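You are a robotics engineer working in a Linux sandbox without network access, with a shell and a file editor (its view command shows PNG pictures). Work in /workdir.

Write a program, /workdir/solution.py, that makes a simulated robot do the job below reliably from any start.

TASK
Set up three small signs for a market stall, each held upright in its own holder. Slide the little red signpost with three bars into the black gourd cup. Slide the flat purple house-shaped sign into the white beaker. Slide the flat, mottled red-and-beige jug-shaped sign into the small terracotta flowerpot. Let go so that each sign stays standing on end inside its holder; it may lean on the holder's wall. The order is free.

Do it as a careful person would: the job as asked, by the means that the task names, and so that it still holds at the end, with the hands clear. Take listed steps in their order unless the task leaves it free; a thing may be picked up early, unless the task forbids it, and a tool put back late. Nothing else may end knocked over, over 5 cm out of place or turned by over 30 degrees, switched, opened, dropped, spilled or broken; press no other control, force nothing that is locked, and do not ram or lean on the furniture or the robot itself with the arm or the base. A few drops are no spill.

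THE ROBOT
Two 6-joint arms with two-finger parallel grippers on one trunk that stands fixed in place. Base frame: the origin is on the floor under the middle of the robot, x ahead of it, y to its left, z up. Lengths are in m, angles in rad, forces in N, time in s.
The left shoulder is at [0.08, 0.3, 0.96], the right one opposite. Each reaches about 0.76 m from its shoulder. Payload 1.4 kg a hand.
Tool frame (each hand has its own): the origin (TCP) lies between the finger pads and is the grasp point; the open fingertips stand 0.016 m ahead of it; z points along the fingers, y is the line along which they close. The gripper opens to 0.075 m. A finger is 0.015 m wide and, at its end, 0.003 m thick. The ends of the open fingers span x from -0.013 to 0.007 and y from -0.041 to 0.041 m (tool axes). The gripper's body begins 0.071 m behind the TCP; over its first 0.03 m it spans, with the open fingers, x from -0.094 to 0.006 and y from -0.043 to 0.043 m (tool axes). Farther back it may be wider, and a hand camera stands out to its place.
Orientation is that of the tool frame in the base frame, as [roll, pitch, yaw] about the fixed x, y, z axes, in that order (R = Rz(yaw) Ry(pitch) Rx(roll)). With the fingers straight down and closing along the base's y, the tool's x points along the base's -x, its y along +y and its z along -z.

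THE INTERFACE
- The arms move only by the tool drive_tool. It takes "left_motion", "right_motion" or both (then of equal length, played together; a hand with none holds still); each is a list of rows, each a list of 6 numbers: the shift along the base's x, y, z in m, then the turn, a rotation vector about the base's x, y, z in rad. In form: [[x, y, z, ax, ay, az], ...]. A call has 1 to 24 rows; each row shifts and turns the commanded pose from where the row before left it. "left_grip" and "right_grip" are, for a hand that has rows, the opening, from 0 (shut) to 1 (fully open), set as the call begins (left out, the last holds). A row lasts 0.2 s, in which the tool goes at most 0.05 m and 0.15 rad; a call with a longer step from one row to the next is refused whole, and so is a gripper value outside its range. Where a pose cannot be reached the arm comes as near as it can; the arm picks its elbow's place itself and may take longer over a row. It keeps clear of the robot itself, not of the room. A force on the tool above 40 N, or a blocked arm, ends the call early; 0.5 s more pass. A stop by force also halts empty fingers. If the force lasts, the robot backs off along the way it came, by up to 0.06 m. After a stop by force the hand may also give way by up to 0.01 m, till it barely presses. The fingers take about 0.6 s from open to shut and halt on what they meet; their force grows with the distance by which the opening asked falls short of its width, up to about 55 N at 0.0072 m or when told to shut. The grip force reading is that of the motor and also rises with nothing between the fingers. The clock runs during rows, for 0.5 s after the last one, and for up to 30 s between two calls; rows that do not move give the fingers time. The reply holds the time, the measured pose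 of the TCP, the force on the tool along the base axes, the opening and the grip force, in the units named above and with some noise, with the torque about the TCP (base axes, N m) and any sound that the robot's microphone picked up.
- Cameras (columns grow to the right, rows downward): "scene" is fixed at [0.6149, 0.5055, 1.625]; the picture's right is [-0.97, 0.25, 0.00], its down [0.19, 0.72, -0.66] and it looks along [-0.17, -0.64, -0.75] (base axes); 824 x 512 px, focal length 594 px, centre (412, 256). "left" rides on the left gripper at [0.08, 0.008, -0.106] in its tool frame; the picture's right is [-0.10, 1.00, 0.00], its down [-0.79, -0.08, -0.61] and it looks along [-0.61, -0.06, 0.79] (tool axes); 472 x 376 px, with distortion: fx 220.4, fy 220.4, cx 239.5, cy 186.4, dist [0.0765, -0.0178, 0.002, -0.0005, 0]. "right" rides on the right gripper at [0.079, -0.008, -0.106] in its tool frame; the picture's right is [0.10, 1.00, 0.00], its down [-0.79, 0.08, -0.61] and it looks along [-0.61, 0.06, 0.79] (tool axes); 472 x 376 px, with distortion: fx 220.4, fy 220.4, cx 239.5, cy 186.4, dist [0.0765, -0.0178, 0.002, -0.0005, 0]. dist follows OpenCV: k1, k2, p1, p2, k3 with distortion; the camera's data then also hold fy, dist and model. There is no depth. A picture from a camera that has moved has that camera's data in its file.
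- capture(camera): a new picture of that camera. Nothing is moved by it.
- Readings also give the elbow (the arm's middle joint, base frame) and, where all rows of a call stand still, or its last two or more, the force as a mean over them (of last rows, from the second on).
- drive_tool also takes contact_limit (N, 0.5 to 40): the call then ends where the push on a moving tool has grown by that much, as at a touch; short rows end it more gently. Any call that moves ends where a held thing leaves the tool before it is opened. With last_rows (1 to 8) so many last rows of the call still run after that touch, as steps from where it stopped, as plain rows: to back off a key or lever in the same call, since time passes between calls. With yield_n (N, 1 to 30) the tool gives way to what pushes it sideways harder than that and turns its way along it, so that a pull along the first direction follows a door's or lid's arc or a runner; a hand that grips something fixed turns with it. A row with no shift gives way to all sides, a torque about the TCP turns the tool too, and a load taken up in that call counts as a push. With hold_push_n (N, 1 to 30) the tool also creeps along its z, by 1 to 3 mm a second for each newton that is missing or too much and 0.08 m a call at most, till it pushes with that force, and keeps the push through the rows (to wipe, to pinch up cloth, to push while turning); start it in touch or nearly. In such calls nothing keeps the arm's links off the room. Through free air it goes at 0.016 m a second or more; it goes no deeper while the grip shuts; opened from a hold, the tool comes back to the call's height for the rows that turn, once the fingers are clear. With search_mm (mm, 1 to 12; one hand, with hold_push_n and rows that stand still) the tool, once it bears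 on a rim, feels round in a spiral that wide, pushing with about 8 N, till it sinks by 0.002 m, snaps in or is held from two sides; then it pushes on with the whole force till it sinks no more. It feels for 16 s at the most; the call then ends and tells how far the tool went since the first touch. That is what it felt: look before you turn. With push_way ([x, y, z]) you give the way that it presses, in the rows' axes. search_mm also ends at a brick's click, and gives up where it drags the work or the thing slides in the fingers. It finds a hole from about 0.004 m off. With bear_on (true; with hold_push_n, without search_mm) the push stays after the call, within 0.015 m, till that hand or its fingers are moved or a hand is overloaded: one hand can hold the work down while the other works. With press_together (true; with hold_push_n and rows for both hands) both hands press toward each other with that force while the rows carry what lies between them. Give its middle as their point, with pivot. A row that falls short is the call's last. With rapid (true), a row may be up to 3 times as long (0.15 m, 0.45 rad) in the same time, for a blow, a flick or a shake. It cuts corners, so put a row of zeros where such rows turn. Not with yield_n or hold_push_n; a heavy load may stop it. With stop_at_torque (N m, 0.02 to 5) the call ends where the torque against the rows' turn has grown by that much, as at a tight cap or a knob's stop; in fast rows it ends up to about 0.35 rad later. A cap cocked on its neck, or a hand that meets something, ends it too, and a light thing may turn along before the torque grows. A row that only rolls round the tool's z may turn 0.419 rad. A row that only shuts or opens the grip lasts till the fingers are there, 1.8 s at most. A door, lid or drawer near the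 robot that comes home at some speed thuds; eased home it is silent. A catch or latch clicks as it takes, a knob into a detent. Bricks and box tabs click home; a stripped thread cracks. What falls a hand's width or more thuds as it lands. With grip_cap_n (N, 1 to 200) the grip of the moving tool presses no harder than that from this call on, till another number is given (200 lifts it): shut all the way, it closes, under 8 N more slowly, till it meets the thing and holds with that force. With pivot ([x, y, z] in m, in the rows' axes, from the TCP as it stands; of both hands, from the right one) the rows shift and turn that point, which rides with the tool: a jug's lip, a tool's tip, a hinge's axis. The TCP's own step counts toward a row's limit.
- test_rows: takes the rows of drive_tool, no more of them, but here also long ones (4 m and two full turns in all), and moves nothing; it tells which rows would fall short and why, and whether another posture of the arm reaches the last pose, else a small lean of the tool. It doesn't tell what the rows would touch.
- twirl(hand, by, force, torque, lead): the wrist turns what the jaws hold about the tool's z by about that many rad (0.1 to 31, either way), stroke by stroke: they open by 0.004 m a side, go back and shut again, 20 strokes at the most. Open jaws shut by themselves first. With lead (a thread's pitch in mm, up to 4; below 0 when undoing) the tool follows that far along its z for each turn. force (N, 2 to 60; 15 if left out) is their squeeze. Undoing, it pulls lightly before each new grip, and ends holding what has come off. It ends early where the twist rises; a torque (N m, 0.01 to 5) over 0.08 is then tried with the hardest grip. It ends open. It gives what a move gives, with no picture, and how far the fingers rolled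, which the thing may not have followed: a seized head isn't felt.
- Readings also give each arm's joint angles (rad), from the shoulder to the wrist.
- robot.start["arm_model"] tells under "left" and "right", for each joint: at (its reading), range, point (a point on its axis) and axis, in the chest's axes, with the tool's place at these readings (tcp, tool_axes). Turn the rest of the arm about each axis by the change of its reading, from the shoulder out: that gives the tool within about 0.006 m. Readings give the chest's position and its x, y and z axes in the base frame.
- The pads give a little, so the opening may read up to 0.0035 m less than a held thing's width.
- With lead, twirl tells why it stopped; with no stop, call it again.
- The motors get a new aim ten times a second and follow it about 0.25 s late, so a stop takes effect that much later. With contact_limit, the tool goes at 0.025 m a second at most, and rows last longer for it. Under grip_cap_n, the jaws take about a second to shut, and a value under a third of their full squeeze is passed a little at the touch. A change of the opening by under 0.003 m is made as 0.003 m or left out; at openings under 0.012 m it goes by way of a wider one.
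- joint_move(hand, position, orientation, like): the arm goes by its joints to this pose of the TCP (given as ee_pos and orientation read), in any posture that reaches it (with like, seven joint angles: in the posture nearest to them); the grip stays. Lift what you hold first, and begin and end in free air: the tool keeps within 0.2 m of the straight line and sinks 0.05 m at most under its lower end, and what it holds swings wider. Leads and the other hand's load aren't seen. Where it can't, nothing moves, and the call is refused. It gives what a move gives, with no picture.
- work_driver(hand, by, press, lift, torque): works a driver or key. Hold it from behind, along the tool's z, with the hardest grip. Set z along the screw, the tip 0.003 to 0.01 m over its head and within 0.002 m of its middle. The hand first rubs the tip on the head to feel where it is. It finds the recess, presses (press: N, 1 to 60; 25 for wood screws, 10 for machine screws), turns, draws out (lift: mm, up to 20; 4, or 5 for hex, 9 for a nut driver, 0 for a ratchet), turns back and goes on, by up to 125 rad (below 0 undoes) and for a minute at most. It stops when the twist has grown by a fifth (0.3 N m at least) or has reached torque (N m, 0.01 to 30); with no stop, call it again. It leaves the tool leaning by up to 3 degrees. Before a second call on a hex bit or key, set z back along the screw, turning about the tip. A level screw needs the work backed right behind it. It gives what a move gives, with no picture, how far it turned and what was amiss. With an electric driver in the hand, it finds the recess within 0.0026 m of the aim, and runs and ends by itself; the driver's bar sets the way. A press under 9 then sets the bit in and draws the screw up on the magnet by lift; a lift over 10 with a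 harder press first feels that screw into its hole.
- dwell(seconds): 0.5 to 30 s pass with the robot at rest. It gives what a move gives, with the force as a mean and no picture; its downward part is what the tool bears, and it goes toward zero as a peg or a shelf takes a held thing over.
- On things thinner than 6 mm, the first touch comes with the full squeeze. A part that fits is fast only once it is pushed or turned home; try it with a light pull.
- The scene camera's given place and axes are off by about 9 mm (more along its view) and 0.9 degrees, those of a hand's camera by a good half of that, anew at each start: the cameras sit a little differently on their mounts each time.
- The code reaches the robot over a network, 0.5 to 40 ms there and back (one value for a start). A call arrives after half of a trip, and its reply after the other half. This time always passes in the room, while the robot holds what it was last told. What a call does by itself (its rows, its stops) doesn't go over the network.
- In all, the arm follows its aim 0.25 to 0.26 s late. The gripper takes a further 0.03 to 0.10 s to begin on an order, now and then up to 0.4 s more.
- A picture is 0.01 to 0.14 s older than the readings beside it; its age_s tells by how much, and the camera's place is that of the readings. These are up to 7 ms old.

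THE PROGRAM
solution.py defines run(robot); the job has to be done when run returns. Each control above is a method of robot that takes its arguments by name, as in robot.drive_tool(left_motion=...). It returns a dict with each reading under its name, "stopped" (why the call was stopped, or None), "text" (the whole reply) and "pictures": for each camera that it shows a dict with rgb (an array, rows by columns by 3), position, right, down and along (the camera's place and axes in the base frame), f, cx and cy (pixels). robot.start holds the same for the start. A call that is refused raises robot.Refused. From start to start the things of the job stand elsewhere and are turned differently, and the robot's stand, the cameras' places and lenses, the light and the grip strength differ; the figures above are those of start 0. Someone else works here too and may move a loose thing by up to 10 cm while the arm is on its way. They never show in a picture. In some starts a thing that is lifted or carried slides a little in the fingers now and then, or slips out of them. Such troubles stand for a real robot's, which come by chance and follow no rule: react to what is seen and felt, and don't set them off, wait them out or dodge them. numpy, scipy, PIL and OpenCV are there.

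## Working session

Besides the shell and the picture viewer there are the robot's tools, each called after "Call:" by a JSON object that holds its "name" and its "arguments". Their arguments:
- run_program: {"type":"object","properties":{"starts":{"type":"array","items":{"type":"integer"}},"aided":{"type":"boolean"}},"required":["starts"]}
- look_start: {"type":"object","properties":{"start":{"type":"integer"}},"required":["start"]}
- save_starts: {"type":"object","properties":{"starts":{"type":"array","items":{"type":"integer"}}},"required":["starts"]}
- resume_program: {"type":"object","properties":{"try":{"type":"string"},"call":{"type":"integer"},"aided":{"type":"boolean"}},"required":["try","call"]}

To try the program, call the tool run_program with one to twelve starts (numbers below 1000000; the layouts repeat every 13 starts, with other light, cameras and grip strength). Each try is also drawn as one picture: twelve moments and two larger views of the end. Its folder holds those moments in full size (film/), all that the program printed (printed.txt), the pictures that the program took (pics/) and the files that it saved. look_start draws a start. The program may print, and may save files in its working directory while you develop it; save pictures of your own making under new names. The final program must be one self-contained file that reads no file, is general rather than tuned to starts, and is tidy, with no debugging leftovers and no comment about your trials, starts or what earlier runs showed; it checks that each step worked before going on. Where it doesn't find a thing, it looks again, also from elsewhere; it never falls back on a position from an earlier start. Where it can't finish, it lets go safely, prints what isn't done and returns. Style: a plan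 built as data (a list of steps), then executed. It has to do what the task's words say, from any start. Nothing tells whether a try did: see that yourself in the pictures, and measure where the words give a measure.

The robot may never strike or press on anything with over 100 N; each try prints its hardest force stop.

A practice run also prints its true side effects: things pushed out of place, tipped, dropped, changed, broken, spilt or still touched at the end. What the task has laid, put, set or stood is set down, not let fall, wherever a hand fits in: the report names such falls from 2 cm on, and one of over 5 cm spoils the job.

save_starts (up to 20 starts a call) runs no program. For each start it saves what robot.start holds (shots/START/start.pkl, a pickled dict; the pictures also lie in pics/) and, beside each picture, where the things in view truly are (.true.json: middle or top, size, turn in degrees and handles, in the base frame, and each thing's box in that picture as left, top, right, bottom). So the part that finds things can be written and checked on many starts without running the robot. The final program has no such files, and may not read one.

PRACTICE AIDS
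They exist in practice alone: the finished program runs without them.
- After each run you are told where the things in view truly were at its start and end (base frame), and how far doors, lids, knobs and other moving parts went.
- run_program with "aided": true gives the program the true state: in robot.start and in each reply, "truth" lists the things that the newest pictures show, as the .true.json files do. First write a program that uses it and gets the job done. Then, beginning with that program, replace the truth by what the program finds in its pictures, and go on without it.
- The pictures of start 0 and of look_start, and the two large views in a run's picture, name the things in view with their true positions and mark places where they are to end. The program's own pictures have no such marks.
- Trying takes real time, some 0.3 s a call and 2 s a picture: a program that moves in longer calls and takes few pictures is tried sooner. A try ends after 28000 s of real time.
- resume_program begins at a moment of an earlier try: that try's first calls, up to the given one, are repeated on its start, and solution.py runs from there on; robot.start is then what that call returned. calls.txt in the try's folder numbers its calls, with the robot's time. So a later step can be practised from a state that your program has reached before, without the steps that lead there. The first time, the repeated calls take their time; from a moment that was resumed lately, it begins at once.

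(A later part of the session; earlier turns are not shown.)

View /workdir/v/m.png

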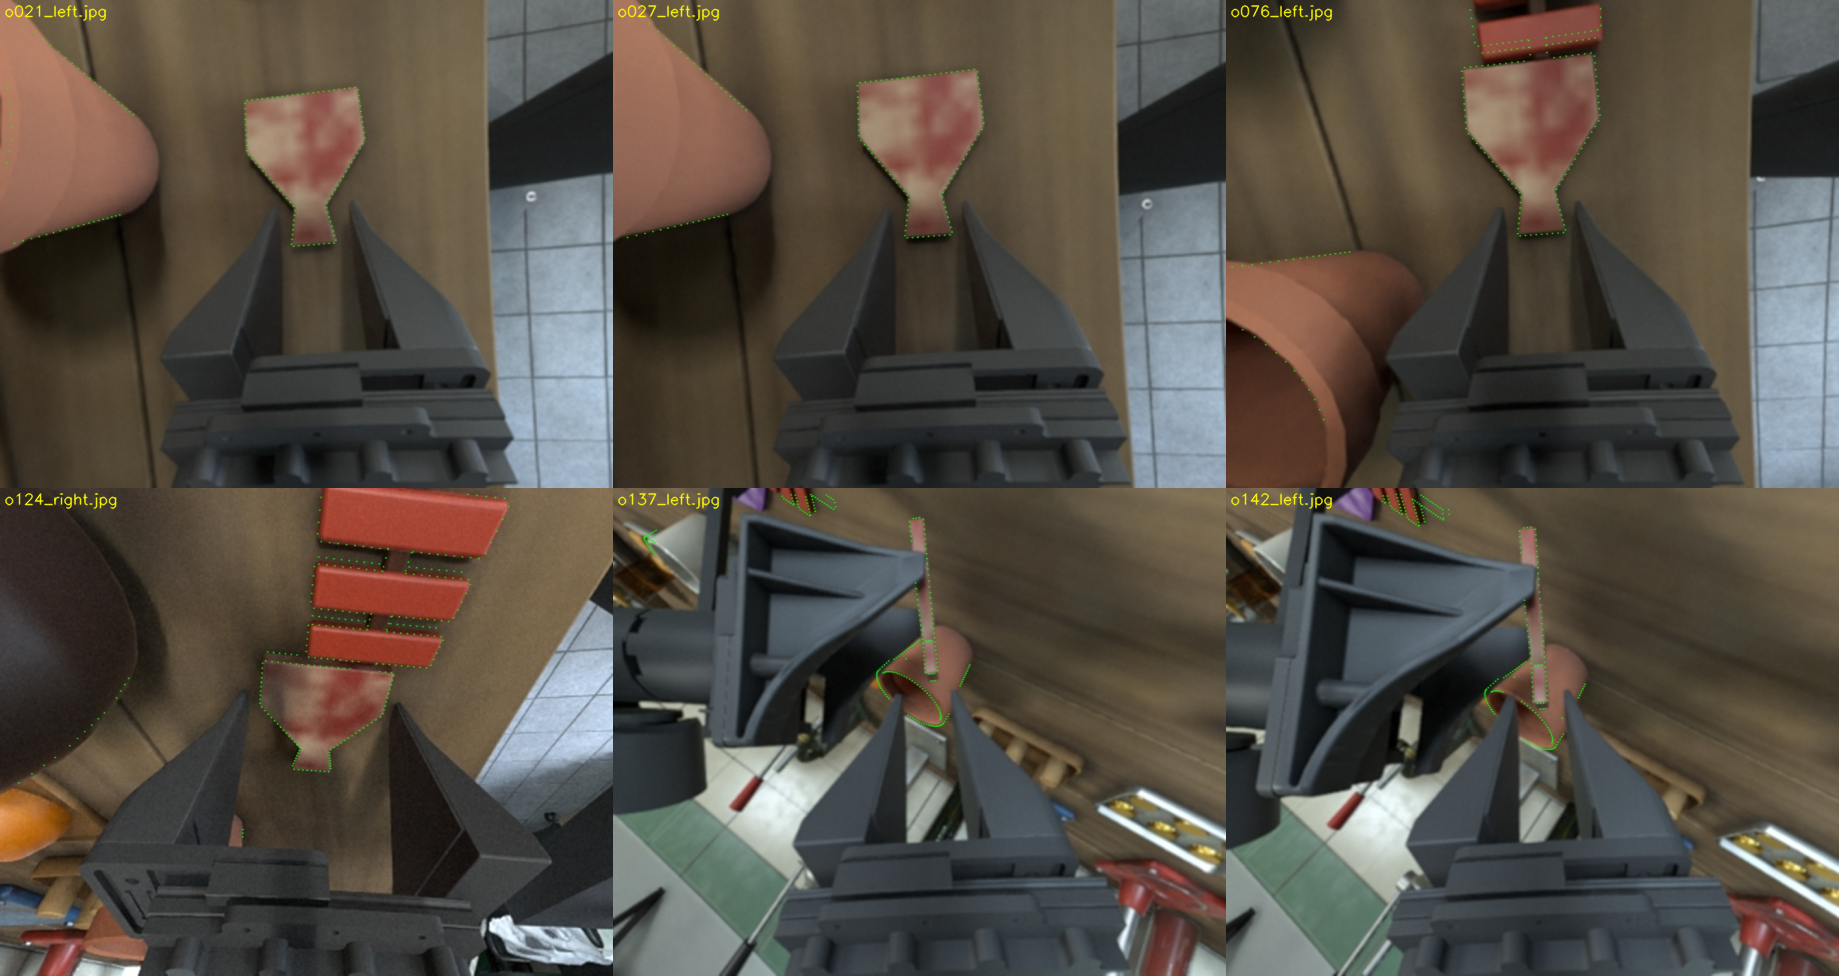

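```bash
cd /workdir; cat build.sh; wc -l src/*; cat src/1_shapes.py src/2_arm.py
```

```text
#!/bin/bash
cd /workdir; cat src/[0-9]_*.py > solution.py; [ "$1" = dev ] && cat dev/hooks.py >> solution.py; python3 -m py_compile solution.py && wc -l solution.py
  283 src/1_shapes.py
  126 src/2_arm.py
  437 src/3_vision.py
  335 src/4_plan.py
  108 src/5_rig.py
  224 src/6_job.py
 1513 total
"""Stand three flat signs upright in their holders.

A sign is pinched off the table by its edges and passed between the hands until
the hand that reaches its holder has it by the faces, at the top. That hand lowers
it into the holder while the other one watches from the side. One Kalman filter,
fed with outlines fitted to the pictures, keeps the places of the things together
with the errors of the arms' readings and of the cameras' mounts.
"""
import itertools
from collections import namedtuple
from contextlib import suppress
from functools import partial

import cv2
import numpy as np
from scipy.spatial import ConvexHull
from scipy.spatial.transform import Rotation

MM = 0.001
DEG = np.pi / 180
X, Y, Z = np.eye(3)
HANDS = ("left", "right")
OTHER = {"left": "right", "right": "left"}
TABLE = 0.86
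THICKNESS = 7 * MM
FULL_OPENING = 75 * MM


class Trouble(Exception):
    """A step cannot go on as it was planned."""


# ---------------------------------------------------------------- geometry

def turn(vector):
    return cv2.Rodrigues(np.asarray(vector, float))[0]


def pose(rotation=np.eye(3), position=(0, 0, 0)):
    frame = np.eye(4)
    frame[:3, :3], frame[:3, 3] = rotation, position
    return frame


def shift(vector):
    return pose(position=vector)


def nudge(step):
    return pose(turn(step[3:]), step[:3])


def step_of(frame):
    return np.r_[frame[:3, 3], Rotation.from_matrix(frame[:3, :3]).as_rotvec()]


def base_step(start, end):
    """Shift and turn, along the base axes, that lead from one pose to another."""
    return step_of(pose(end[:3, :3] @ start[:3, :3].T, end[:3, 3] - start[:3, 3]))


def apply(frame, points):
    return np.asarray(points) @ frame[:3, :3].T + frame[:3, 3]


def unit(vectors):
    return vectors / np.maximum(np.linalg.norm(vectors, axis=-1, keepdims=True), 1e-12)


def heading(angle):
    angle = np.asarray(angle, float)
    return np.stack([np.cos(angle), np.sin(angle), 0 * angle], -1)


def box(xs, ys, zs):
    return np.array(list(itertools.product(xs, ys, zs)), float)


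def between(start, end, spacing):
    """Evenly spread points on a segment, without its ends."""
    count = max(1, int(np.linalg.norm(end - start) / spacing))
    return start + (end - start) * ((np.arange(count) + 0.5) / count)[:, None]


inverse = np.linalg.inv
CUBE = box((-1, 1), (-1, 1), (-1, 1))
BALL = unit(np.delete(box((-1, 0, 1), (-1, 0, 1), (-1, 0, 1)), 13, axis=0))


class Convex:
    """A convex solid, for tests of clearance and of sight."""

    def __init__(self, corners, spacing=14 * MM):
        hull = ConvexHull(corners)
        normals = np.vstack([hull.equations[:, :3], BALL])
        self.normals = unit(np.unique(normals.round(2), axis=0))
        self.offsets = (corners @ self.normals.T).max(0)
        self.centre = (corners.min(0) + corners.max(0)) / 2
        self.radius = np.linalg.norm(corners - self.centre, axis=1).max()
        ribs = {tuple(sorted(pair)) for face in hull.simplices
                for pair in itertools.combinations(face, 2)}
        points = np.vstack([corners[hull.vertices]] + [
            between(corners[a], corners[b], spacing) for a, b in sorted(ribs)])
        _, kept = np.unique((points / spacing).round(), axis=0, return_index=True)
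        self.points = np.unique(np.vstack([corners[hull.vertices], points[kept]]), axis=0)

    def distance(self, points):
        return (points @ self.normals.T - self.offsets).max(-1)

    def hides(self, points, eye, grown=0.0):
        """Which points cannot be seen from the eye because of this solid."""
        room = self.offsets + grown - points @ self.normals.T
        rate = (eye - points) @ self.normals.T
        crossing = room / np.where(np.abs(rate) < 1e-9, 1e-9, rate)
        enters = np.where(rate < 0, crossing, 0).max(1).clip(0)
        leaves = np.where(rate >= 0, crossing, 1).min(1).clip(None, 1)
        return enters < leaves


def placed(frame, solids):
    """A body is a list of (solid, pose) pairs."""
    return [(solid, frame) for solid in solids]


def cloud(body):
    return np.vstack([apply(frame, solid.points) for solid, frame in body])


def clearance(points, body, enough=0.06):
    """The least distance from the points to the body, up to what is enough."""
    for solid, frame in body:
        local = (points - frame[:3, 3]) @ frame[:3, :3]
        near = ((local - solid.centre) ** 2).sum(1) < (solid.radius + max(enough, 0)) ** 2
        if near.any():
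            enough = min(enough, solid.distance(local[near]).min())
    return enough


# ---------------------------------------------------------------- the things

Colour = namedtuple("Colour", "mean spread")
Outline = namedtuple("Outline", "points tangents weights skin")


def colour(mean, spread):
    """A normal law over log(red/green), log(blue/green) and log brightness."""
    return Colour(np.array(mean, np.float32), np.array(spread, np.float32))


def outline(pieces, skin):
    """Joins (points, tangent, weight) pieces; skin points show the thing's colour."""
    return Outline(np.vstack([p for p, _, _ in pieces]),
                   np.vstack([np.broadcast_to(t, p.shape) for p, t, _ in pieces]),
                   np.concatenate([np.broadcast_to(w, len(p)) for p, _, w in pieces]), skin)


class Sign:
    """A flat, symmetric plate: x across, y from foot to top, z through its faces.

    Each part is given by the right half of its rim in mm, from below. The edge
    holds are (height, width) pairs; the face holds are (x, y) points.
    """
    model_error = 0.2 * MM

    def __init__(self, name, paint, parts, edge_holds, top_holds, low_holds, stem=None):
        self.name, self.paint = name, paint
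        self.length = max(y for part in parts for _, y in part) * MM
        self.half_width = max(x for part in parts for x, _ in part) * MM
        self.foot = -Y * self.length / 2
        self.rims = [self._rim(part) for part in parts]
        self.solids = [Convex(np.vstack([rim + Z * THICKNESS / 2, rim - Z * THICKNESS / 2]), 9 * MM)
                       for rim in self.rims]
        self.points = cloud(placed(np.eye(4), self.solids))
        self.edge_holds = [(self._spot(0, y), width * MM) for y, width in edge_holds]
        self.top_holds = [self._spot(*hold) for hold in top_holds]
        self.low_holds = [self._spot(*hold) for hold in low_holds]
        grid = box(np.arange(-42, 43, 6), np.arange(-57, 58, 4), [0]) * MM
        depth = np.array([solid.distance(grid) for solid in self.solids])
        painted = np.delete(depth, [] if stem is None else stem, axis=0)
        self.inner = grid[painted.min(0) < -2 * MM]
        self.surround = grid[(depth.min(0) > 4 * MM) & (depth.min(0) < 11 * MM)]
        self.edges = [(between(a, b, 2.5 * MM), unit(b - a)) for rim in self.rims
                      for a, b in zip(rim, np.roll(rim, -1, 0))]
        self.edges = [(points[self._free(points + np.cross(way, Z) * MM)], way)
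                      for points, way in self.edges]

    def _spot(self, x, y):
        return np.array([x, y, 0]) * MM + self.foot

    def _rim(self, half):
        return np.array([self._spot(x, y) for x, y in half]
                        + [self._spot(-x, y) for x, y in half[::-1] if x])

    def _free(self, points):
        return np.min([solid.distance(points) for solid in self.solids], axis=0) > 0

    def outline(self, eye, focal):
        pixel = np.linalg.norm(eye) / focal
        face = Z * np.copysign(THICKNESS / 2, eye[2])
        edge_on = abs(unit(eye)[2]) < 0.2
        pieces, skin = [], [] if edge_on else [self.inner + face]
        for points, way in self.edges:
            if not len(points):
                continue
            sight = unit(eye - points.mean(0))
            flank = sight @ np.cross(way, Z)
            if flank * THICKNESS > 2.5 * pixel:
                pieces += [(points + face, way, 0.7), (points - face, way, 0.7)]
                skin += [points] if edge_on else []
            elif not edge_on:
                inward = 0.5 if flank > 0 else 0.0
                pieces.append((points + face * (1 - inward), way, 1 - inward))
        if edge_on:
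            pieces += [(np.vstack(self.rims) + Z * z, Z, 2.0) for z in (-1.5 * MM, 0, 1.5 * MM)]
        return outline(pieces, np.vstack(skin or [self.inner]))


class Holder:
    """A round vessel with its origin on the table, under the middle of its mouth.

    The wall is a list of (radius, height) pairs in mm. The mouth is the inner radius
    at the rim, the seat the height at which its sign's foot comes to rest, and the
    collar the (radius, height) of a visible ring below the rim.
    """
    model_error = 0.8 * MM

    def __init__(self, name, paint, wall, mouth, seat, collar=None, wall_trust=1.0):
        self.name, self.paint, self.wall_trust = name, paint, wall_trust
        self.wall = np.array(wall) * MM
        self.radius, self.height = self.wall[-1]
        self.mouth, self.seat = mouth * MM, seat * MM
        self.collar = collar and np.array(collar) * MM
        ring = heading(np.arange(16) * np.pi / 8)
        self.solids = [Convex(np.vstack([r * ring + z * Z for r, z in self.wall]), 20 * MM)]

    def girth(self, heights):
        return np.interp(heights, self.wall[:, 1], self.wall[:, 0])

    def outline(self, eye, focal):
        angles = np.arange(-np.pi, np.pi, np.pi / 40)
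        facing = np.arctan2(eye[1], eye[0])
        ring, round_ = heading(facing + angles), heading(facing + angles + np.pi / 2)
        front = np.abs(angles) < 65 * DEG
        lip = np.where(np.abs(angles) < 80 * DEG, self.mouth, self.radius)
        pieces = [(ring * lip[:, None] + Z * self.height, round_, 1.0)]
        if self.collar is not None:
            pieces.append((ring[front] * self.collar[0] + Z * self.collar[1], round_[front], 0.5))
        for (r0, z0), (r1, z1) in zip(self.wall, self.wall[1:]):
            r, z = between(np.array([r0, z0]), np.array([r1, z1]), 3 * MM).T
            slope = (r1 - r0) / (z1 - z0)
            grazing = (r + slope * (eye[2] - z)) / np.hypot(eye[0], eye[1])
            seen = np.abs(grazing) < 0.8
            trust = 1.0 if z1 == self.height else self.wall_trust
            for side in (-1, 1):
                out = heading(facing + side * np.arccos(grazing[seen]))
                pieces.append((out * r[seen, None] + Z * z[seen, None], unit(out * slope + Z), trust))
        skin = [ring[front][::4] * self.girth(z) + Z * z for z in np.arange(15, 72, 8) * MM]
        return outline(pieces, np.vstack(skin))


WOOD = colour((0.20, -0.25, 4.25), (0.07, 0.07, 0.40))
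SIGNPOST = Sign("red signpost", colour((0.74, -0.20, 4.25), (0.19, 0.12, 0.45)),
                [[(26, y), (26, y + 14)] for y in (34, 54, 74)] + [[(3.5, 0), (3.5, 90)]],
                edge_holds=[(41, 52), (61, 52), (81, 52)], top_holds=[(0, 80), (11, 82)],
                low_holds=[(0, 41), (12, 41), (-12, 41)], stem=3)
HOUSE = Sign("purple house sign", colour((0.32, 0.45, 4.40), (0.14, 0.20, 0.45)),
             [[(30, 0), (30, 55), (0, 85)]],
             edge_holds=[(16, 60), (30, 60), (44, 60)], top_holds=[(0, 70)],
             low_holds=[(0, 13), (14, 13), (-14, 13)])
JUG = Sign("jug sign", colour((0.38, -0.15, 4.65), (0.16, 0.07, 0.33)),
           [[(28, 0), (30, 25), (8, 55)], [(8, 55), (12, 75)]],
           edge_holds=[(14, 59), (24, 60), (68, 23.5)], top_holds=[(0, 65)],
           low_holds=[(0, 12), (14, 12), (-14, 12)])
GOURD = Holder("black gourd cup", colour((0.24, -0.21, 3.45), (0.15, 0.20, 0.45)),
               [(22, 0), (34, 8), (41, 22), (42, 36), (40, 55), (35, 75), (34.5, 88)],
               mouth=33.5, seat=4, collar=(35, 75), wall_trust=0.25)
BEAKER = Holder("white beaker", colour((0.07, -0.13, 4.65), (0.08, 0.12, 0.48)),
                [(31, 0), (38, 8), (39.5, 20), (40, 80)], mouth=37, seat=8)
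POT = Holder("terracotta flowerpot", colour((0.46, -0.30, 4.30), (0.10, 0.12, 0.50)),
             [(30, 0), (41, 61), (43.5, 63), (45, 80)], mouth=40, seat=15)
JOBS = {SIGNPOST: GOURD, HOUSE: BEAKER, JUG: POT}
THINGS = (*JOBS.values(), *JOBS)


# ---------------------------------------------------------------- the arms

def finger(side):
    """A wedge-shaped finger with its pad in the plane y = 0, in the tool frame."""
    tip = box((6, -3), (0, 2), [16])
    knuckle = np.array([(6, 0, -7), (6, 6, -7), (-25, 0, -7), (-19, 6, -7)])
    root = box((7, -70), (3, 24), [-64])
    slider = box((7, -94), (-35, 24), (-64, -76))
    return [Convex(corners * (MM, side * MM, MM), spacing * MM) for corners, spacing in
            ((np.vstack([tip, knuckle]), 7), (np.vstack([knuckle, root]), 14), (slider, 25))]


FINGERS = {side: finger(side) for side in (-1, 1)}
PALM = [Convex(corners * MM, 22 * MM) for corners in (
    box((7, -94), (-45, 45), (-71, -103)),
    box((-12, -76), (-32, 32), (-103, -190)),
    box((64, 96), (-24, 24), (-92, -124)),
    np.vstack([box([70], (-14, 14), (-102, -118)), box([-15], (-6, 6), (-126, -140))]))]


def hand_body(frame, opening):
    return placed(frame, PALM) + [part for side, solids in FINGERS.items() for part in
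                                  placed(frame @ shift(Y * side * opening / 2), solids)]


class Fingers:
    """The outline of a hand's own open fingers, which tells how its camera is mounted."""
    model_error = 0.3 * MM
    paint = None
    solids = ()
    LINES = np.array([[(6.4, 1.3, 14.5), (6.6, 4.5, -3.5)], [(6.8, 5.1, -11), (7.1, 20.7, -49)],
                      [(-4.6, -0.7, 13.9), (-15, -0.6, 2.8)], [(-20.2, -0.4, -3.1), (-45.9, 0.9, -34.7)],
                      [(6.2, -1.4, 8), (6.6, 2.1, -52)]]) * MM

    def outline(self, eye, focal):
        lines = [line * (1, side, 1) + Y * side * FULL_OPENING / 2
                 for line in self.LINES for side in (-1, 1)]
        return outline([(between(a, b, 1.5 * MM), unit(b - a), 1.0) for a, b in lines],
                       np.zeros((0, 3)))


OPEN_FINGERS = Fingers()


class Arm:
    """Forward and closed-form inverse kinematics of one six-joint arm."""
    JOINTS = [0, 1, 3, 4, 5, 6]
    WRIST_AXES = np.c_[-Z, Y, X]

    def __init__(self, start, hand):
        model, chest = start["arm_model"][hand], np.array(start["chest position"])
        self.at, self.limits, points, axes = (
            np.array(model[key], float)[self.JOINTS] for key in ("at", "range", "point", "axis"))
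        self.points, self.axes = points + chest, unit(axes)
        self.rest = pose(Rotation.from_matrix(np.transpose(model["tool_axes"])).as_matrix(),
                         chest + model["tcp"])
        yaw_point, roll_point = self.points[4:]
        wrist = roll_point + self.axes[5] * ((yaw_point - roll_point) @ self.axes[5])
        self.wrist = apply(inverse(self.rest), wrist)
        ahead = np.cross(self.axes[1], Z)
        self.shoulder, elbow, pitch_point, centre = (
            (p - self.points[0]) @ ahead + 1j * p[2] for p in (*self.points[1:4], wrist))
        self.upper, self.fore = elbow - self.shoulder, pitch_point - elbow
        _, self.swing, self.angles = (value[0] for value in self._wrist_of(self.rest[None]))
        self.neck = (centre - pitch_point) * np.exp(1j * self.angles[0])
        self.signs = np.sign([self.axes[0] @ Z, 1, 1, 1, self.axes[4] @ np.cross(
            self.rest[:3, 2], self.axes[3]), self.axes[5] @ self.rest[:3, 2]])
        self.links = [Convex(np.vstack([a + BALL * radius, b + BALL * radius]), 35 * MM)
                      for a, b, radius in ((*self.points[1:3], 0.05), (*self.points[2:4], 0.045),
                                           (*self.points[3:5], 0.048))]

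    def _wrist_of(self, tools):
        centre = tools[:, :3, :3] @ self.wrist + tools[:, :3, 3]
        reach = centre - self.points[0]
        swing = np.arctan2(reach[:, 1], reach[:, 0])
        level = Rotation.from_rotvec(-swing[:, None] * Z).as_matrix() @ tools[:, :3, :3]
        m = level @ self.WRIST_AXES.T
        angles = np.c_[np.arctan2(-m[:, 2, 0], m[:, 0, 0]), np.arcsin(m[:, 1, 0].clip(-1, 1)),
                       np.arctan2(-m[:, 1, 2], m[:, 1, 1])]
        return np.hypot(reach[:, 0], reach[:, 1]) + 1j * centre[:, 2], swing, angles

    def solve(self, tools):
        """Joint angles for a stack of tool poses, and how far (rad) they are from a limit."""
        centre, swing, angles = self._wrist_of(np.reshape(tools, (-1, 4, 4)))
        span = centre - self.neck * np.exp(-1j * angles[:, 0]) - self.shoulder
        a, b = abs(self.upper), abs(self.fore)
        stretch = (abs(span) ** 2 - a * a - b * b) / (2 * a * b)
        bend = np.arccos(stretch.clip(-1, 1))
        upper = np.angle(span) + np.angle(a + b * np.exp(1j * bend))
        upper_dip = np.angle(self.upper) - upper
        fore_dip = np.angle(self.fore) - upper + bend
        turns = angles - self.angles
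        joints = self.at + self.signs * np.c_[swing - self.swing, upper_dip, fore_dip - upper_dip,
                                              turns[:, 0] - fore_dip, turns[:, 1:]]
        inside = np.minimum(joints - self.limits[:, 0], self.limits[:, 1] - joints)
        inside[:, 4] -= 0.15
        return joints, np.min([inside.min(1), 0.5 * bend - 0.15, 2.2 - bend], axis=0)

    def frames(self, joints):
        """How each link has moved from where the model describes it."""
        frames = [np.eye(4)]
        for point, axis, angle in zip(self.points, self.axes, joints - self.at):
            rotation = turn(axis * angle)
            frames.append(frames[-1] @ pose(rotation, point - rotation @ point))
        return frames[1:]

    def tool(self, joints):
        return self.frames(joints)[-1] @ self.rest

    def body(self, joints, opening):
        frames = self.frames(joints)
        return list(zip(self.links, frames[1:4])) + hand_body(frames[-1] @ self.rest, opening)

    def loads(self, joints):
        """The torque of the links' weight on each joint, as a share of a typical one."""
        frames = self.frames(joints)
        pivots = np.array([apply(f, p) for f, p in zip(frames, self.points)])
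        axes = np.array([f[:3, :3] @ a for f, a in zip(frames, self.axes)])
        palm = apply(frames[-1] @ self.rest, PALM[0].centre)
        middles = (pivots + np.vstack([pivots[1:], palm])) / 2
        middles[-1] = palm
        masses = np.array([0, 1.5, 1.0, 0.5, 0.4, 0.6])
        levers = np.array([masses[j:] @ (middles[j:] - pivots[j]) for j in range(6)])
        return (np.cross(levers, -Z) * axes).sum(1) / (1, 0.8, 0.6, 0.15, 0.06, 0.02)
```

```bash
cd /workdir; cat src/3_vision.py
```

```text
# ---------------------------------------------------------------- pictures

Fit = namedtuple("Fit", "frame information pull edges paint")


class View:
    """One picture, with maps of its edges and colours."""
    WAYS = 8

    def __init__(self, picture):
        self.focal = picture["f"]
        self.scale = np.array([picture["f"], picture.get("fy", picture["f"])])
        self.centre = np.array([picture["cx"], picture["cy"]]) - 0.5
        self.distortion = picture.get("dist", np.zeros(5))
        rgb = picture["rgb"].astype(np.float32)
        self.size = np.array(rgb.shape[1::-1])
        tone = cv2.GaussianBlur(16 * np.sqrt(rgb + 8), (0, 0), 0.6)
        mix = np.float32([(0.33, 0.33, 0.33), (1.0, -1.0, 0), (0.58, 0.58, -1.16)])
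        self.tone = cv2.transform(tone, mix)
        logs = np.log(cv2.GaussianBlur(rgb, (0, 0), 0.8) + 6)
        self.hues = cv2.transform(logs, np.float32([(1, -1, 0), (0, -1, 1), (1 / 3,) * 3]))
        soft = cv2.GaussianBlur(self.tone, (0, 0), 0.8)
        gx, gy = cv2.Sobel(soft, -1, 1, 0) / 8, cv2.Sobel(soft, -1, 0, 1) / 8
        xx, xy, yy = (gx * gx).sum(2), (gx * gy).sum(2), (gy * gy).sum(2)
        slopes = [np.sqrt(np.abs(c * c * xx + 2 * c * s * xy + s * s * yy)) for c, s, _ in
                  heading(np.arange(self.WAYS) * np.pi / self.WAYS).astype(np.float32)]
        self.edges = np.array([
            cv2.blur((across - slopes[k - self.WAYS // 2]).clip(0) / (across + 4), (2, 2))
            for k, across in enumerate(slopes)])
        self.paints = {}

    def project(self, points):
        """Pixels of points in the camera's frame; those out of its cone land far outside."""
        depth = points[..., 2]
        x, y = np.moveaxis(points[..., :2] / np.maximum(depth, 0.01)[..., None], -1, 0)
        k1, k2, p1, p2, k3 = self.distortion
        square = np.minimum(x * x + y * y, 2.5)
        bulge = 1 + square * (k1 + square * (k2 + square * k3))
        flat = np.stack([x * bulge + 2 * p1 * x * y + p2 * (square + 2 * x * x),
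                         y * bulge + 2 * p2 * x * y + p1 * (square + 2 * y * y)], -1)
        return np.where((depth > 0.01)[..., None], flat * self.scale + self.centre, -1e4)

    def shows(self, pixels, border=4):
        return ((pixels > border) & (pixels < self.size - border)).all(-1)

    def cells(self, pixels):
        cells = (pixels + 0.5).astype(np.int32).clip(0, self.size - 1)
        return cells[..., 1], cells[..., 0]

    def edge_strength(self, pixels, normals):
        ways = np.round(np.arctan2(normals[..., 1], normals[..., 0]) / np.pi * self.WAYS).astype(int)
        return self.edges[(ways % self.WAYS, *self.cells(pixels))]

    def likeness(self, paint):
        """For each pixel, from 0 to 1: has it this colour rather than the table's?"""
        if id(paint) not in self.paints:
            own, wood = (np.exp(-0.5 * (((self.hues - c.mean) / c.spread) ** 2).sum(2))
                         for c in (paint, WOOD))
            self.paints[id(paint)] = own / (own + wood * (paint is not WOOD) + 0.03)
        return self.paints[id(paint)]

    def linearise(self, frame, points):
        """Pixels of a thing's points, and their change with a nudge of the thing."""
        pixels = self.project(apply(frame, points))
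        slopes = [(self.project(apply(frame @ nudge(step), points)) - pixels) / 1e-5
                  for step in np.eye(6) * 1e-5]
        return pixels, np.stack(slopes, -1)

    def nearest_edges(self, pixels, normals, blur):
        """Offset along each normal to the edge there, and a weight for its contrast."""
        steps = np.arange(-2 * blur - 2, 2 * blur + 2.1, 0.5)
        lines = pixels[:, None] + steps[:, None] * normals[:, None]
        sideways = (normals[:, ::-1] * (1, -1))[:, None]
        tones = sum(cv2.remap(self.tone, (lines + k * sideways).astype(np.float32), None,
                              cv2.INTER_CUBIC, borderMode=cv2.BORDER_REPLICATE) for k in (-1, 0, 1))
        slope = np.linalg.norm(tones[:, 2:] - tones[:, :-2], axis=2) / 3
        before, here, after = slope[:, :-2], slope[:, 1:-1], slope[:, 2:]
        merit = ((here >= before) & (here > after)) * np.minimum(here, 25) * np.exp(
            -0.5 * (steps[2:-2] / blur) ** 2)
        best = np.arange(len(pixels)), merit.argmax(1)
        a, b, c = before[best], here[best], after[best]
        offsets = steps[2:-2][best[1]] + (0.25 * (a - c) / np.minimum(a - 2 * b + c, -1e-6)).clip(-1, 1)
        return offsets, (merit[best] > 0) * ((b - 2) / 6).clip(0, 1)


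def visible_outline(view, thing, frame, blockers):
    """The part of a thing's outline that the view shows, and its share of the whole."""
    back = inverse(frame)
    whole = thing.outline(back[:3, 3], view.focal)
    points = np.vstack([whole.points, whole.skin])
    local = apply(frame, points)
    seen = view.shows(view.project(local))
    if isinstance(thing, Sign):
        for solid in thing.solids:
            seen &= ~solid.hides(points, back[:3, 3], -0.3 * MM)
    own = view.shows(view.project(local), -1e3) if not seen.any() else seen.copy()
    for solid, place, mouth in blockers:
        inside, eye = apply(inverse(place), local), inverse(place)[:3, 3]
        hidden = solid.hides(inside, eye, 1.5 * MM)
        if mouth is not None:
            at_rim = inside + (eye - inside) * ((mouth[1] - inside[:, 2]) / (eye - inside)[:, 2])[:, None]
            within = np.hypot(inside[:, 0], inside[:, 1]) < mouth[0]
            hidden &= ~(within & (np.hypot(at_rim[:, 0], at_rim[:, 1]) < mouth[0] - 3 * MM))
            hidden &= inside[:, 2] < mouth[1]
        seen &= ~hidden
    count = len(whole.points)
    rim, skin = seen[:count], seen[count:]
    share = rim.sum() / max(own[:count].sum(), 0.5 * count)
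    return Outline(whole.points[rim], whole.tangents[rim], whole.weights[rim], whole.skin[skin]), share


def image_normals(view, frame, points, tangents):
    along = view.project(apply(frame, points + 1e-4 * tangents)) - view.project(apply(frame, points))
    return unit(along)[..., ::-1] * (1, -1)


def coarse_match(view, thing, frame, doubt, shape):
    """Scans the poses that the doubt allows for the best match of edges and colour."""
    rim = Outline(*(part[::max(1, len(part) // 70)] for part in shape))
    count = len(rim.points)
    pixels, slopes = view.linearise(frame, np.vstack([rim.points, rim.skin]))
    normals = image_normals(view, frame, rim.points, rim.tangents)
    root = np.linalg.cholesky(doubt)
    moves = slopes @ root
    slide = moves.mean(0)
    _, sizes, modes = np.linalg.svd((moves - slide).reshape(-1, 6), full_matrices=False)
    rungs = (sizes[:3] / np.sqrt(len(pixels)) * 1.2).round().clip(0, (7, 3, 1)).astype(int)
    spread = slide @ slide.T + 0.5 * np.eye(2)
    span = np.minimum(3.5 * np.sqrt(np.diag(spread)), 60)
    stride = max(1.0, np.sqrt(span.prod() / 350))
    slides = box(*(np.arange(-(s // stride), s // stride + 1) * stride for s in span), [0])[:, :2]
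    rarity = (slides @ inverse(spread) * slides).sum(1)
    slides, rarity = slides[rarity < 14], rarity[rarity < 14]
    best_score, best_move = -np.inf, None
    for amounts in box(*(np.linspace(-2.4, 2.4, 2 * r + 1) if r else [0] for r in rungs)):
        bent = (moves - slide) @ (amounts @ modes[:3])
        tried = pixels + bent + slides[:, None]
        scores = view.edge_strength(tried[:, :count], normals) @ rim.weights / rim.weights.sum()
        if len(rim.skin):
            scores += 0.4 * view.likeness(thing.paint)[view.cells(tried[:, count:])].mean(1)
        scores -= 0.005 * (rarity + amounts @ amounts)
        if scores.max() > best_score:
            best_score, best_move = scores.max(), bent + slides[scores.argmax()]
    moves = moves.reshape(-1, 6)
    return root @ np.linalg.solve(moves.T @ moves + 2 * np.eye(6), moves.T @ best_move.ravel())


def fit_outline(view, thing, expected, doubt, blockers):
    """Fits a thing's pose in the camera's frame. Gives None if too little of it is in sight."""
    shape, share = visible_outline(view, thing, expected, blockers)
    if share < 0.3 or len(shape.points) < 20:
        return None
    step, prior = coarse_match(view, thing, expected, doubt, shape), inverse(doubt)
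    for index, blur in enumerate((2.5, 2.0, 2.0, 1.5, 1.5, 1.0, 1.0, 1.0)):
        frame = expected @ nudge(step)
        if index in (0, 3):
            shape, _ = visible_outline(view, thing, frame, blockers)
            if len(shape.points) < 15:
                return None
        pixels, slopes = view.linearise(frame, shape.points)
        normals = image_normals(view, frame, shape.points, shape.tangents)
        slopes = np.einsum("na,nak->nk", normals, slopes)
        offsets, contrast = view.nearest_edges(pixels, normals, blur)
        slack = thing.model_error * view.focal / np.linalg.norm(frame[:3, 3])
        noise = np.hypot(0.4, slack)
        weights = shape.weights * contrast / (1 + (offsets / np.hypot(0.6 * blur, slack)) ** 2)
        weights *= min(0.3, 25 / shape.weights.sum()) / noise ** 2
        information = slopes.T @ (weights[:, None] * slopes)
        step += np.linalg.solve(information + prior, slopes.T @ (weights * offsets) - prior @ step)
    frame = expected @ nudge(step)
    close = np.abs(offsets) < 0.6 + noise
    paint = 1.0
    if len(shape.skin):
        paint = view.likeness(thing.paint)[view.cells(view.project(apply(frame, shape.skin)))].mean()
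    return Fit(frame, information, prior @ step, np.average(close * contrast, weights=shape.weights), paint)


def table_candidates(view, camera, thing, count=5):
    """The likeliest poses of a thing on the table, at a rough look."""
    to_camera = inverse(camera)

    def share(paint, points):
        pixels = view.project(apply(to_camera, points))
        return (view.likeness(paint)[view.cells(pixels)] * view.shows(pixels, 0)).mean(-1)

    lying = isinstance(thing, Sign)
    spots = box(np.arange(0.24, 0.8, 0.004), np.arange(-0.56, 0.56, 0.004),
                [TABLE + lying * THICKNESS / 2])[:, None]
    core = box((-0.01, 0, 0.01), (-0.01, 0, 0.01), [0 if lying else thing.height / 2])
    ring = heading(np.arange(24) * np.pi / 12)
    spots = spots[share(thing.paint, spots + core) > 0.2]
    spots = spots[share(WOOD, spots + 0.065 * ring) > 0.2]
    if not len(spots):
        return []
    if lying:
        spots = spots[np.argsort(-share(thing.paint, spots + core))[:1500]]
        yaws = np.arange(36) * 10 * DEG
        scores = np.transpose([share(thing.paint, spots + thing.inner[::2] @ turn(Z * yaw).T) - 0.8 * share(
            thing.paint, spots + thing.surround[::2] @ turn(Z * yaw).T) for yaw in yaws])
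    else:
        yaws = np.zeros(1)
        fraction, z, _ = box((-0.8, -0.4, 0, 0.4, 0.8), np.arange(10, 75, 10) * MM, [0]).T
        across = unit(np.cross(spots - camera[:3, 3], Z))
        wall = spots + across * (fraction * thing.girth(z))[:, None] + Z * z[:, None]
        rim = spots + ring * (thing.radius + thing.mouth) / 2 + Z * thing.height
        edges = view.edge_strength(view.project(apply(to_camera, rim)),
                                   image_normals(view, to_camera, rim, np.cross(Z, ring)))
        scores = (edges.mean(1) + 0.5 * share(thing.paint, wall)
                  + 0.3 * share(WOOD, spots + 0.06 * ring) - 0.4)[:, None]
    found = []
    while len(found) < count and scores.max() > 0.15:
        spot, yaw = np.unravel_index(scores.argmax(), scores.shape)
        found.append(pose(turn(Z * yaws[yaw]), spots[spot, 0]))
        near = np.linalg.norm(spots[:, 0] - spots[spot, 0], axis=1) < 0.02
        scores[np.ix_(near, np.cos(yaws - yaws[yaw]) > 0.8)] = 0
    return found


# ---------------------------------------------------------------- what is known

def camera_pose(picture):
    axes = np.c_[picture["right"], picture["down"], picture["along"]]
    return pose(Rotation.from_matrix(axes).as_matrix(), picture["position"])


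def read_pose(reply, hand):
    return pose(Rotation.from_euler("xyz", reply[hand + "_orientation"]).as_matrix(),
                reply[hand + "_ee_pos"])


def spread(shifts, turns):
    """A covariance of nudges from standard deviations in mm and degrees."""
    return np.diag(np.r_[np.ones(3) * shifts * MM, np.ones(3) * turns * DEG] ** 2)


def picture_doubt(view, frame):
    """What no single picture can settle about a pose, since edges are found with some bias."""
    distance = np.linalg.norm(frame[:3, 3])
    pixel, sight = distance / view.focal, frame[:3, 3] @ frame[:3, :3] / distance
    share = 0.7 * pixel / 0.06
    doubt = spread(0.2 * pixel / MM, 1.5 * share / DEG)
    doubt[:3, :3] += np.outer(sight, sight) * (share * distance) ** 2
    return doubt


class World:
    """A Kalman filter over the things' poses and the errors of arms and cameras.

    A joint's true angle differs from its reading by an offset, by a give under load,
    by terms that go with the angle and by a rest that changes as the joint moves.
    """
    JOINT_DOUBT = np.outer((1.5, 1.0, 0.8, 0.8, 0.25), np.ones(6)).ravel() * DEG

    def __init__(self, start):
        self.arms = {hand: Arm(start, hand) for hand in HANDS}
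        self.mounts = {name: camera_pose(picture) for name, picture in start["pictures"].items()}
        blocks = {"scene": spread((5.5, 5.5, 10), 0.8)}
        for hand in HANDS:
            self.mounts[hand] = inverse(read_pose(start, hand)) @ self.mounts[hand]
            blocks[hand] = spread((3, 3, 5.5), 0.5)
            blocks[hand, "joints"] = np.diag(self.JOINT_DOUBT ** 2)
        blocks.update({thing: np.zeros((6, 6)) for thing in THINGS})
        ends = np.cumsum([len(block) for block in blocks.values()])
        self.slots = {key: slice(end - len(blocks[key]), end) for key, end in zip(blocks, ends)}
        self.state, self.doubt = np.zeros(ends[-1]), np.zeros((ends[-1], ends[-1]))
        for key, block in blocks.items():
            self.loosen(key, block)
        self.anchors, self.carrier = {}, {}
        self.joints, self.openings = {}, {}
        self.casts = {name: np.zeros((1, 3)) for name in self.mounts}
        self.read(start)

    def read(self, reply):
        for hand, arm in self.arms.items():
            joints = arm.solve(read_pose(reply, hand))[0][0]
            moved = np.abs(joints - self.joints.get(hand, joints))
            kept = np.exp(-(moved + 0.15 * moved.max()) / 0.5)
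            rest = np.arange(len(self.state))[self.slots[hand, "joints"]][-6:]
            self.state[rest] *= kept
            self.doubt[rest] *= kept[:, None]
            self.doubt[:, rest] *= kept
            self.doubt[rest, rest] += (1 - kept ** 2) * self.JOINT_DOUBT[-6:] ** 2
            self.joints[hand], self.openings[hand] = joints, reply[hand + "_gripper_width"]

    def loosen(self, key, doubt):
        self.doubt[self.slots[key], self.slots[key]] += doubt

    def put(self, thing, frame, doubt, carrier=None):
        """Starts a thing's estimate afresh, in the room or in a hand's frame."""
        slot = self.slots[thing]
        self.state[slot], self.doubt[slot], self.doubt[:, slot] = 0, 0, 0
        self.loosen(thing, doubt)
        self.anchors[thing], self.carrier[thing] = frame, carrier

    def grasp(self, sign, hand, pinched):
        """Moves a sign's estimate into the frame of the hand that has just pinched it.

        The pads centre the sign and lay its pinched axis along their line of closing.
        """
        local = inverse(self.tool(hand)) @ self.place(sign)
        axis = local[:3, :3] @ pinched
        local = pose(turn(np.cross(axis, Y) * np.sign(axis[1]))) @ local
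        if pinched.any():
            local[1, 3] = 0
        self.put(sign, local, np.zeros((6, 6)), hand)
        self.loosen_grip(sign, 2, 2, firm=0.4 if pinched.any() else 1)

    def loosen_grip(self, sign, shifts, turns, firm=0.1):
        """Allows for a held sign having slid (mm) and turned (degrees) between the pads."""
        to_sign = inverse(self.local(sign))
        slopes = np.transpose([step_of(to_sign @ nudge(step) @ self.local(sign)) / 1e-5
                               for step in np.eye(6) * 1e-5])
        self.loosen(sign, slopes @ spread(shifts * np.array([1, firm, 1]),
                                          turns * np.array([firm, 1, firm])) @ slopes.T)

    def forget(self, thing):
        self.anchors.pop(thing, None)
        self.carrier.pop(thing, None)

    def joint_errors(self, hand, joints):
        arm = self.arms[hand]
        away = joints - arm.at
        terms = np.array([np.ones(6), arm.loads(joints) - arm.loads(arm.at), np.sin(away),
                          1 - np.cos(away), np.ones(6)])
        return (terms * self.state[self.slots[hand, "joints"]].reshape(-1, 6)).sum(0)

    def true_joints(self, hand):
        return self.joints[hand] + self.joint_errors(hand, self.joints[hand])

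    def tool(self, hand):
        return self.arms[hand].tool(self.true_joints(hand))

    def camera(self, name):
        mount = self.mounts[name] @ nudge(self.state[self.slots[name]])
        return self.tool(name) @ mount if name in HANDS else mount

    def local(self, thing):
        return self.anchors[thing] @ nudge(self.state[self.slots[thing]])

    def place(self, thing):
        hand = self.carrier[thing]
        return self.tool(hand) @ self.local(thing) if hand else self.local(thing)

    def held_by(self, hand):
        return next((thing for thing, carrier in self.carrier.items() if carrier == hand), None)

    def arm_body(self, hand):
        return self.arms[hand].body(self.true_joints(hand), self.openings[hand])

    def view(self, name, picture):
        """Prepares a picture, with the camera's colour cast, as the table shows it, taken out."""
        view = View(picture)
        spots = box(np.arange(0.44, 0.66, 0.015), np.arange(-0.35, 0.35, 0.015), [TABLE])
        pixels = view.project(apply(inverse(self.camera(name)), spots))
        casts = view.hues[view.cells(pixels[view.shows(pixels)])] - WOOD.mean
        self.casts[name] = np.vstack([self.casts[name], casts[(np.abs(casts) < 3 * WOOD.spread).all(1)]])
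        view.hues -= np.median(self.casts[name], axis=0) * (1, 1, 0.5)
        return view

    def blockers(self, name, thing):
        """What may hide a thing from a camera, posed in that camera's frame."""
        back = inverse(self.camera(name))
        parts = [(solid, back @ frame, None) for hand in HANDS for solid, frame in self.arm_body(hand)
                 if hand != name or solid not in PALM[2:]]
        for other in self.anchors:
            if other is not thing:
                mouth = (other.mouth, other.height) if isinstance(other, Holder) else None
                parts += [(solid, back @ self.place(other), mouth) for solid in other.solids]
        return parts

    def expect(self, name, thing):
        """A thing's pose in a camera's frame, and how each entry of the state nudges it."""
        own, keys = thing is OPEN_FINGERS, {name}
        if not own:
            keys |= {thing} | {(hand, "joints") for hand in HANDS
                               if (hand == name) != (hand == self.carrier[thing])}

        def relation():
            return inverse(self.camera(name)) @ (self.tool(name) if own else self.place(thing))

        frame, slopes = relation(), np.zeros((6, len(self.state)))
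        back = inverse(frame)
        for key in keys:
            for index in range(self.slots[key].start, self.slots[key].stop):
                self.state[index] += 1e-5
                slopes[:, index] = step_of(back @ relation()) / 1e-5
                self.state[index] -= 1e-5
        return frame, slopes

    def match(self, name, view, thing):
        expected, slopes = self.expect(name, thing)
        doubt = slopes @ self.doubt @ slopes.T + picture_doubt(view, expected)
        return fit_outline(view, thing, expected, doubt,
                           [] if thing is OPEN_FINGERS else self.blockers(name, thing))

    def absorb(self, name, view, thing, fit):
        change = np.zeros(len(self.state))
        for _ in range(2):
            expected, slopes = self.expect(name, thing)
            doubt = slopes @ self.doubt @ slopes.T + picture_doubt(view, expected)
            gain = self.doubt @ slopes.T @ inverse(np.eye(6) + fit.information @ doubt)
            surprise = slopes @ change - step_of(inverse(fit.frame) @ expected)
            self.state -= change
            change = gain @ (fit.information @ surprise + fit.pull)
            self.state += change
        self.doubt -= gain @ fit.information @ slopes @ self.doubt
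        self.doubt = (self.doubt + self.doubt.T) / 2

    def track(self, name, view, thing):
        """True if the thing shows where it is expected, False if not, None if it is hidden."""
        fit = self.match(name, view, thing)
        if fit is None:
            return None
        if fit.edges < 0.58 or fit.paint < 0.25:
            return False
        self.absorb(name, view, thing, fit)
        return True

    def search(self, name, view, thing, around=None):
        """Looks for a thing all over the table, or around the place where it was."""
        lying = isinstance(thing, Sign)
        rough = spread((6, 6, 4), (1, 1, 8 * lying + 0.1))
        best_merit, best = 0.0, None
        blockers, back = self.blockers(name, thing), inverse(self.camera(name))
        for frame in table_candidates(view, self.camera(name), thing):
            if around is not None and np.linalg.norm(frame[:3, 3] - around) > 0.15:
                continue
            if all(np.linalg.norm((self.place(other) - frame)[:2, 3]) > 0.04
                   for other in self.anchors if other is not thing):
                fit = fit_outline(view, thing, back @ frame, rough, blockers)
                if fit and fit.edges > 0.7 and fit.paint > 0.3 + 0.2 * lying and fit.edges * fit.paint > best_merit:
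                    best_merit, best = fit.edges * fit.paint, (frame, fit)
        if best:
            self.put(thing, best[0], spread((60, 60, 0.2), (0.2, 0.2, 30 * lying + 0.1)))
            self.absorb(name, view, thing, best[1])
        return best is not None
```

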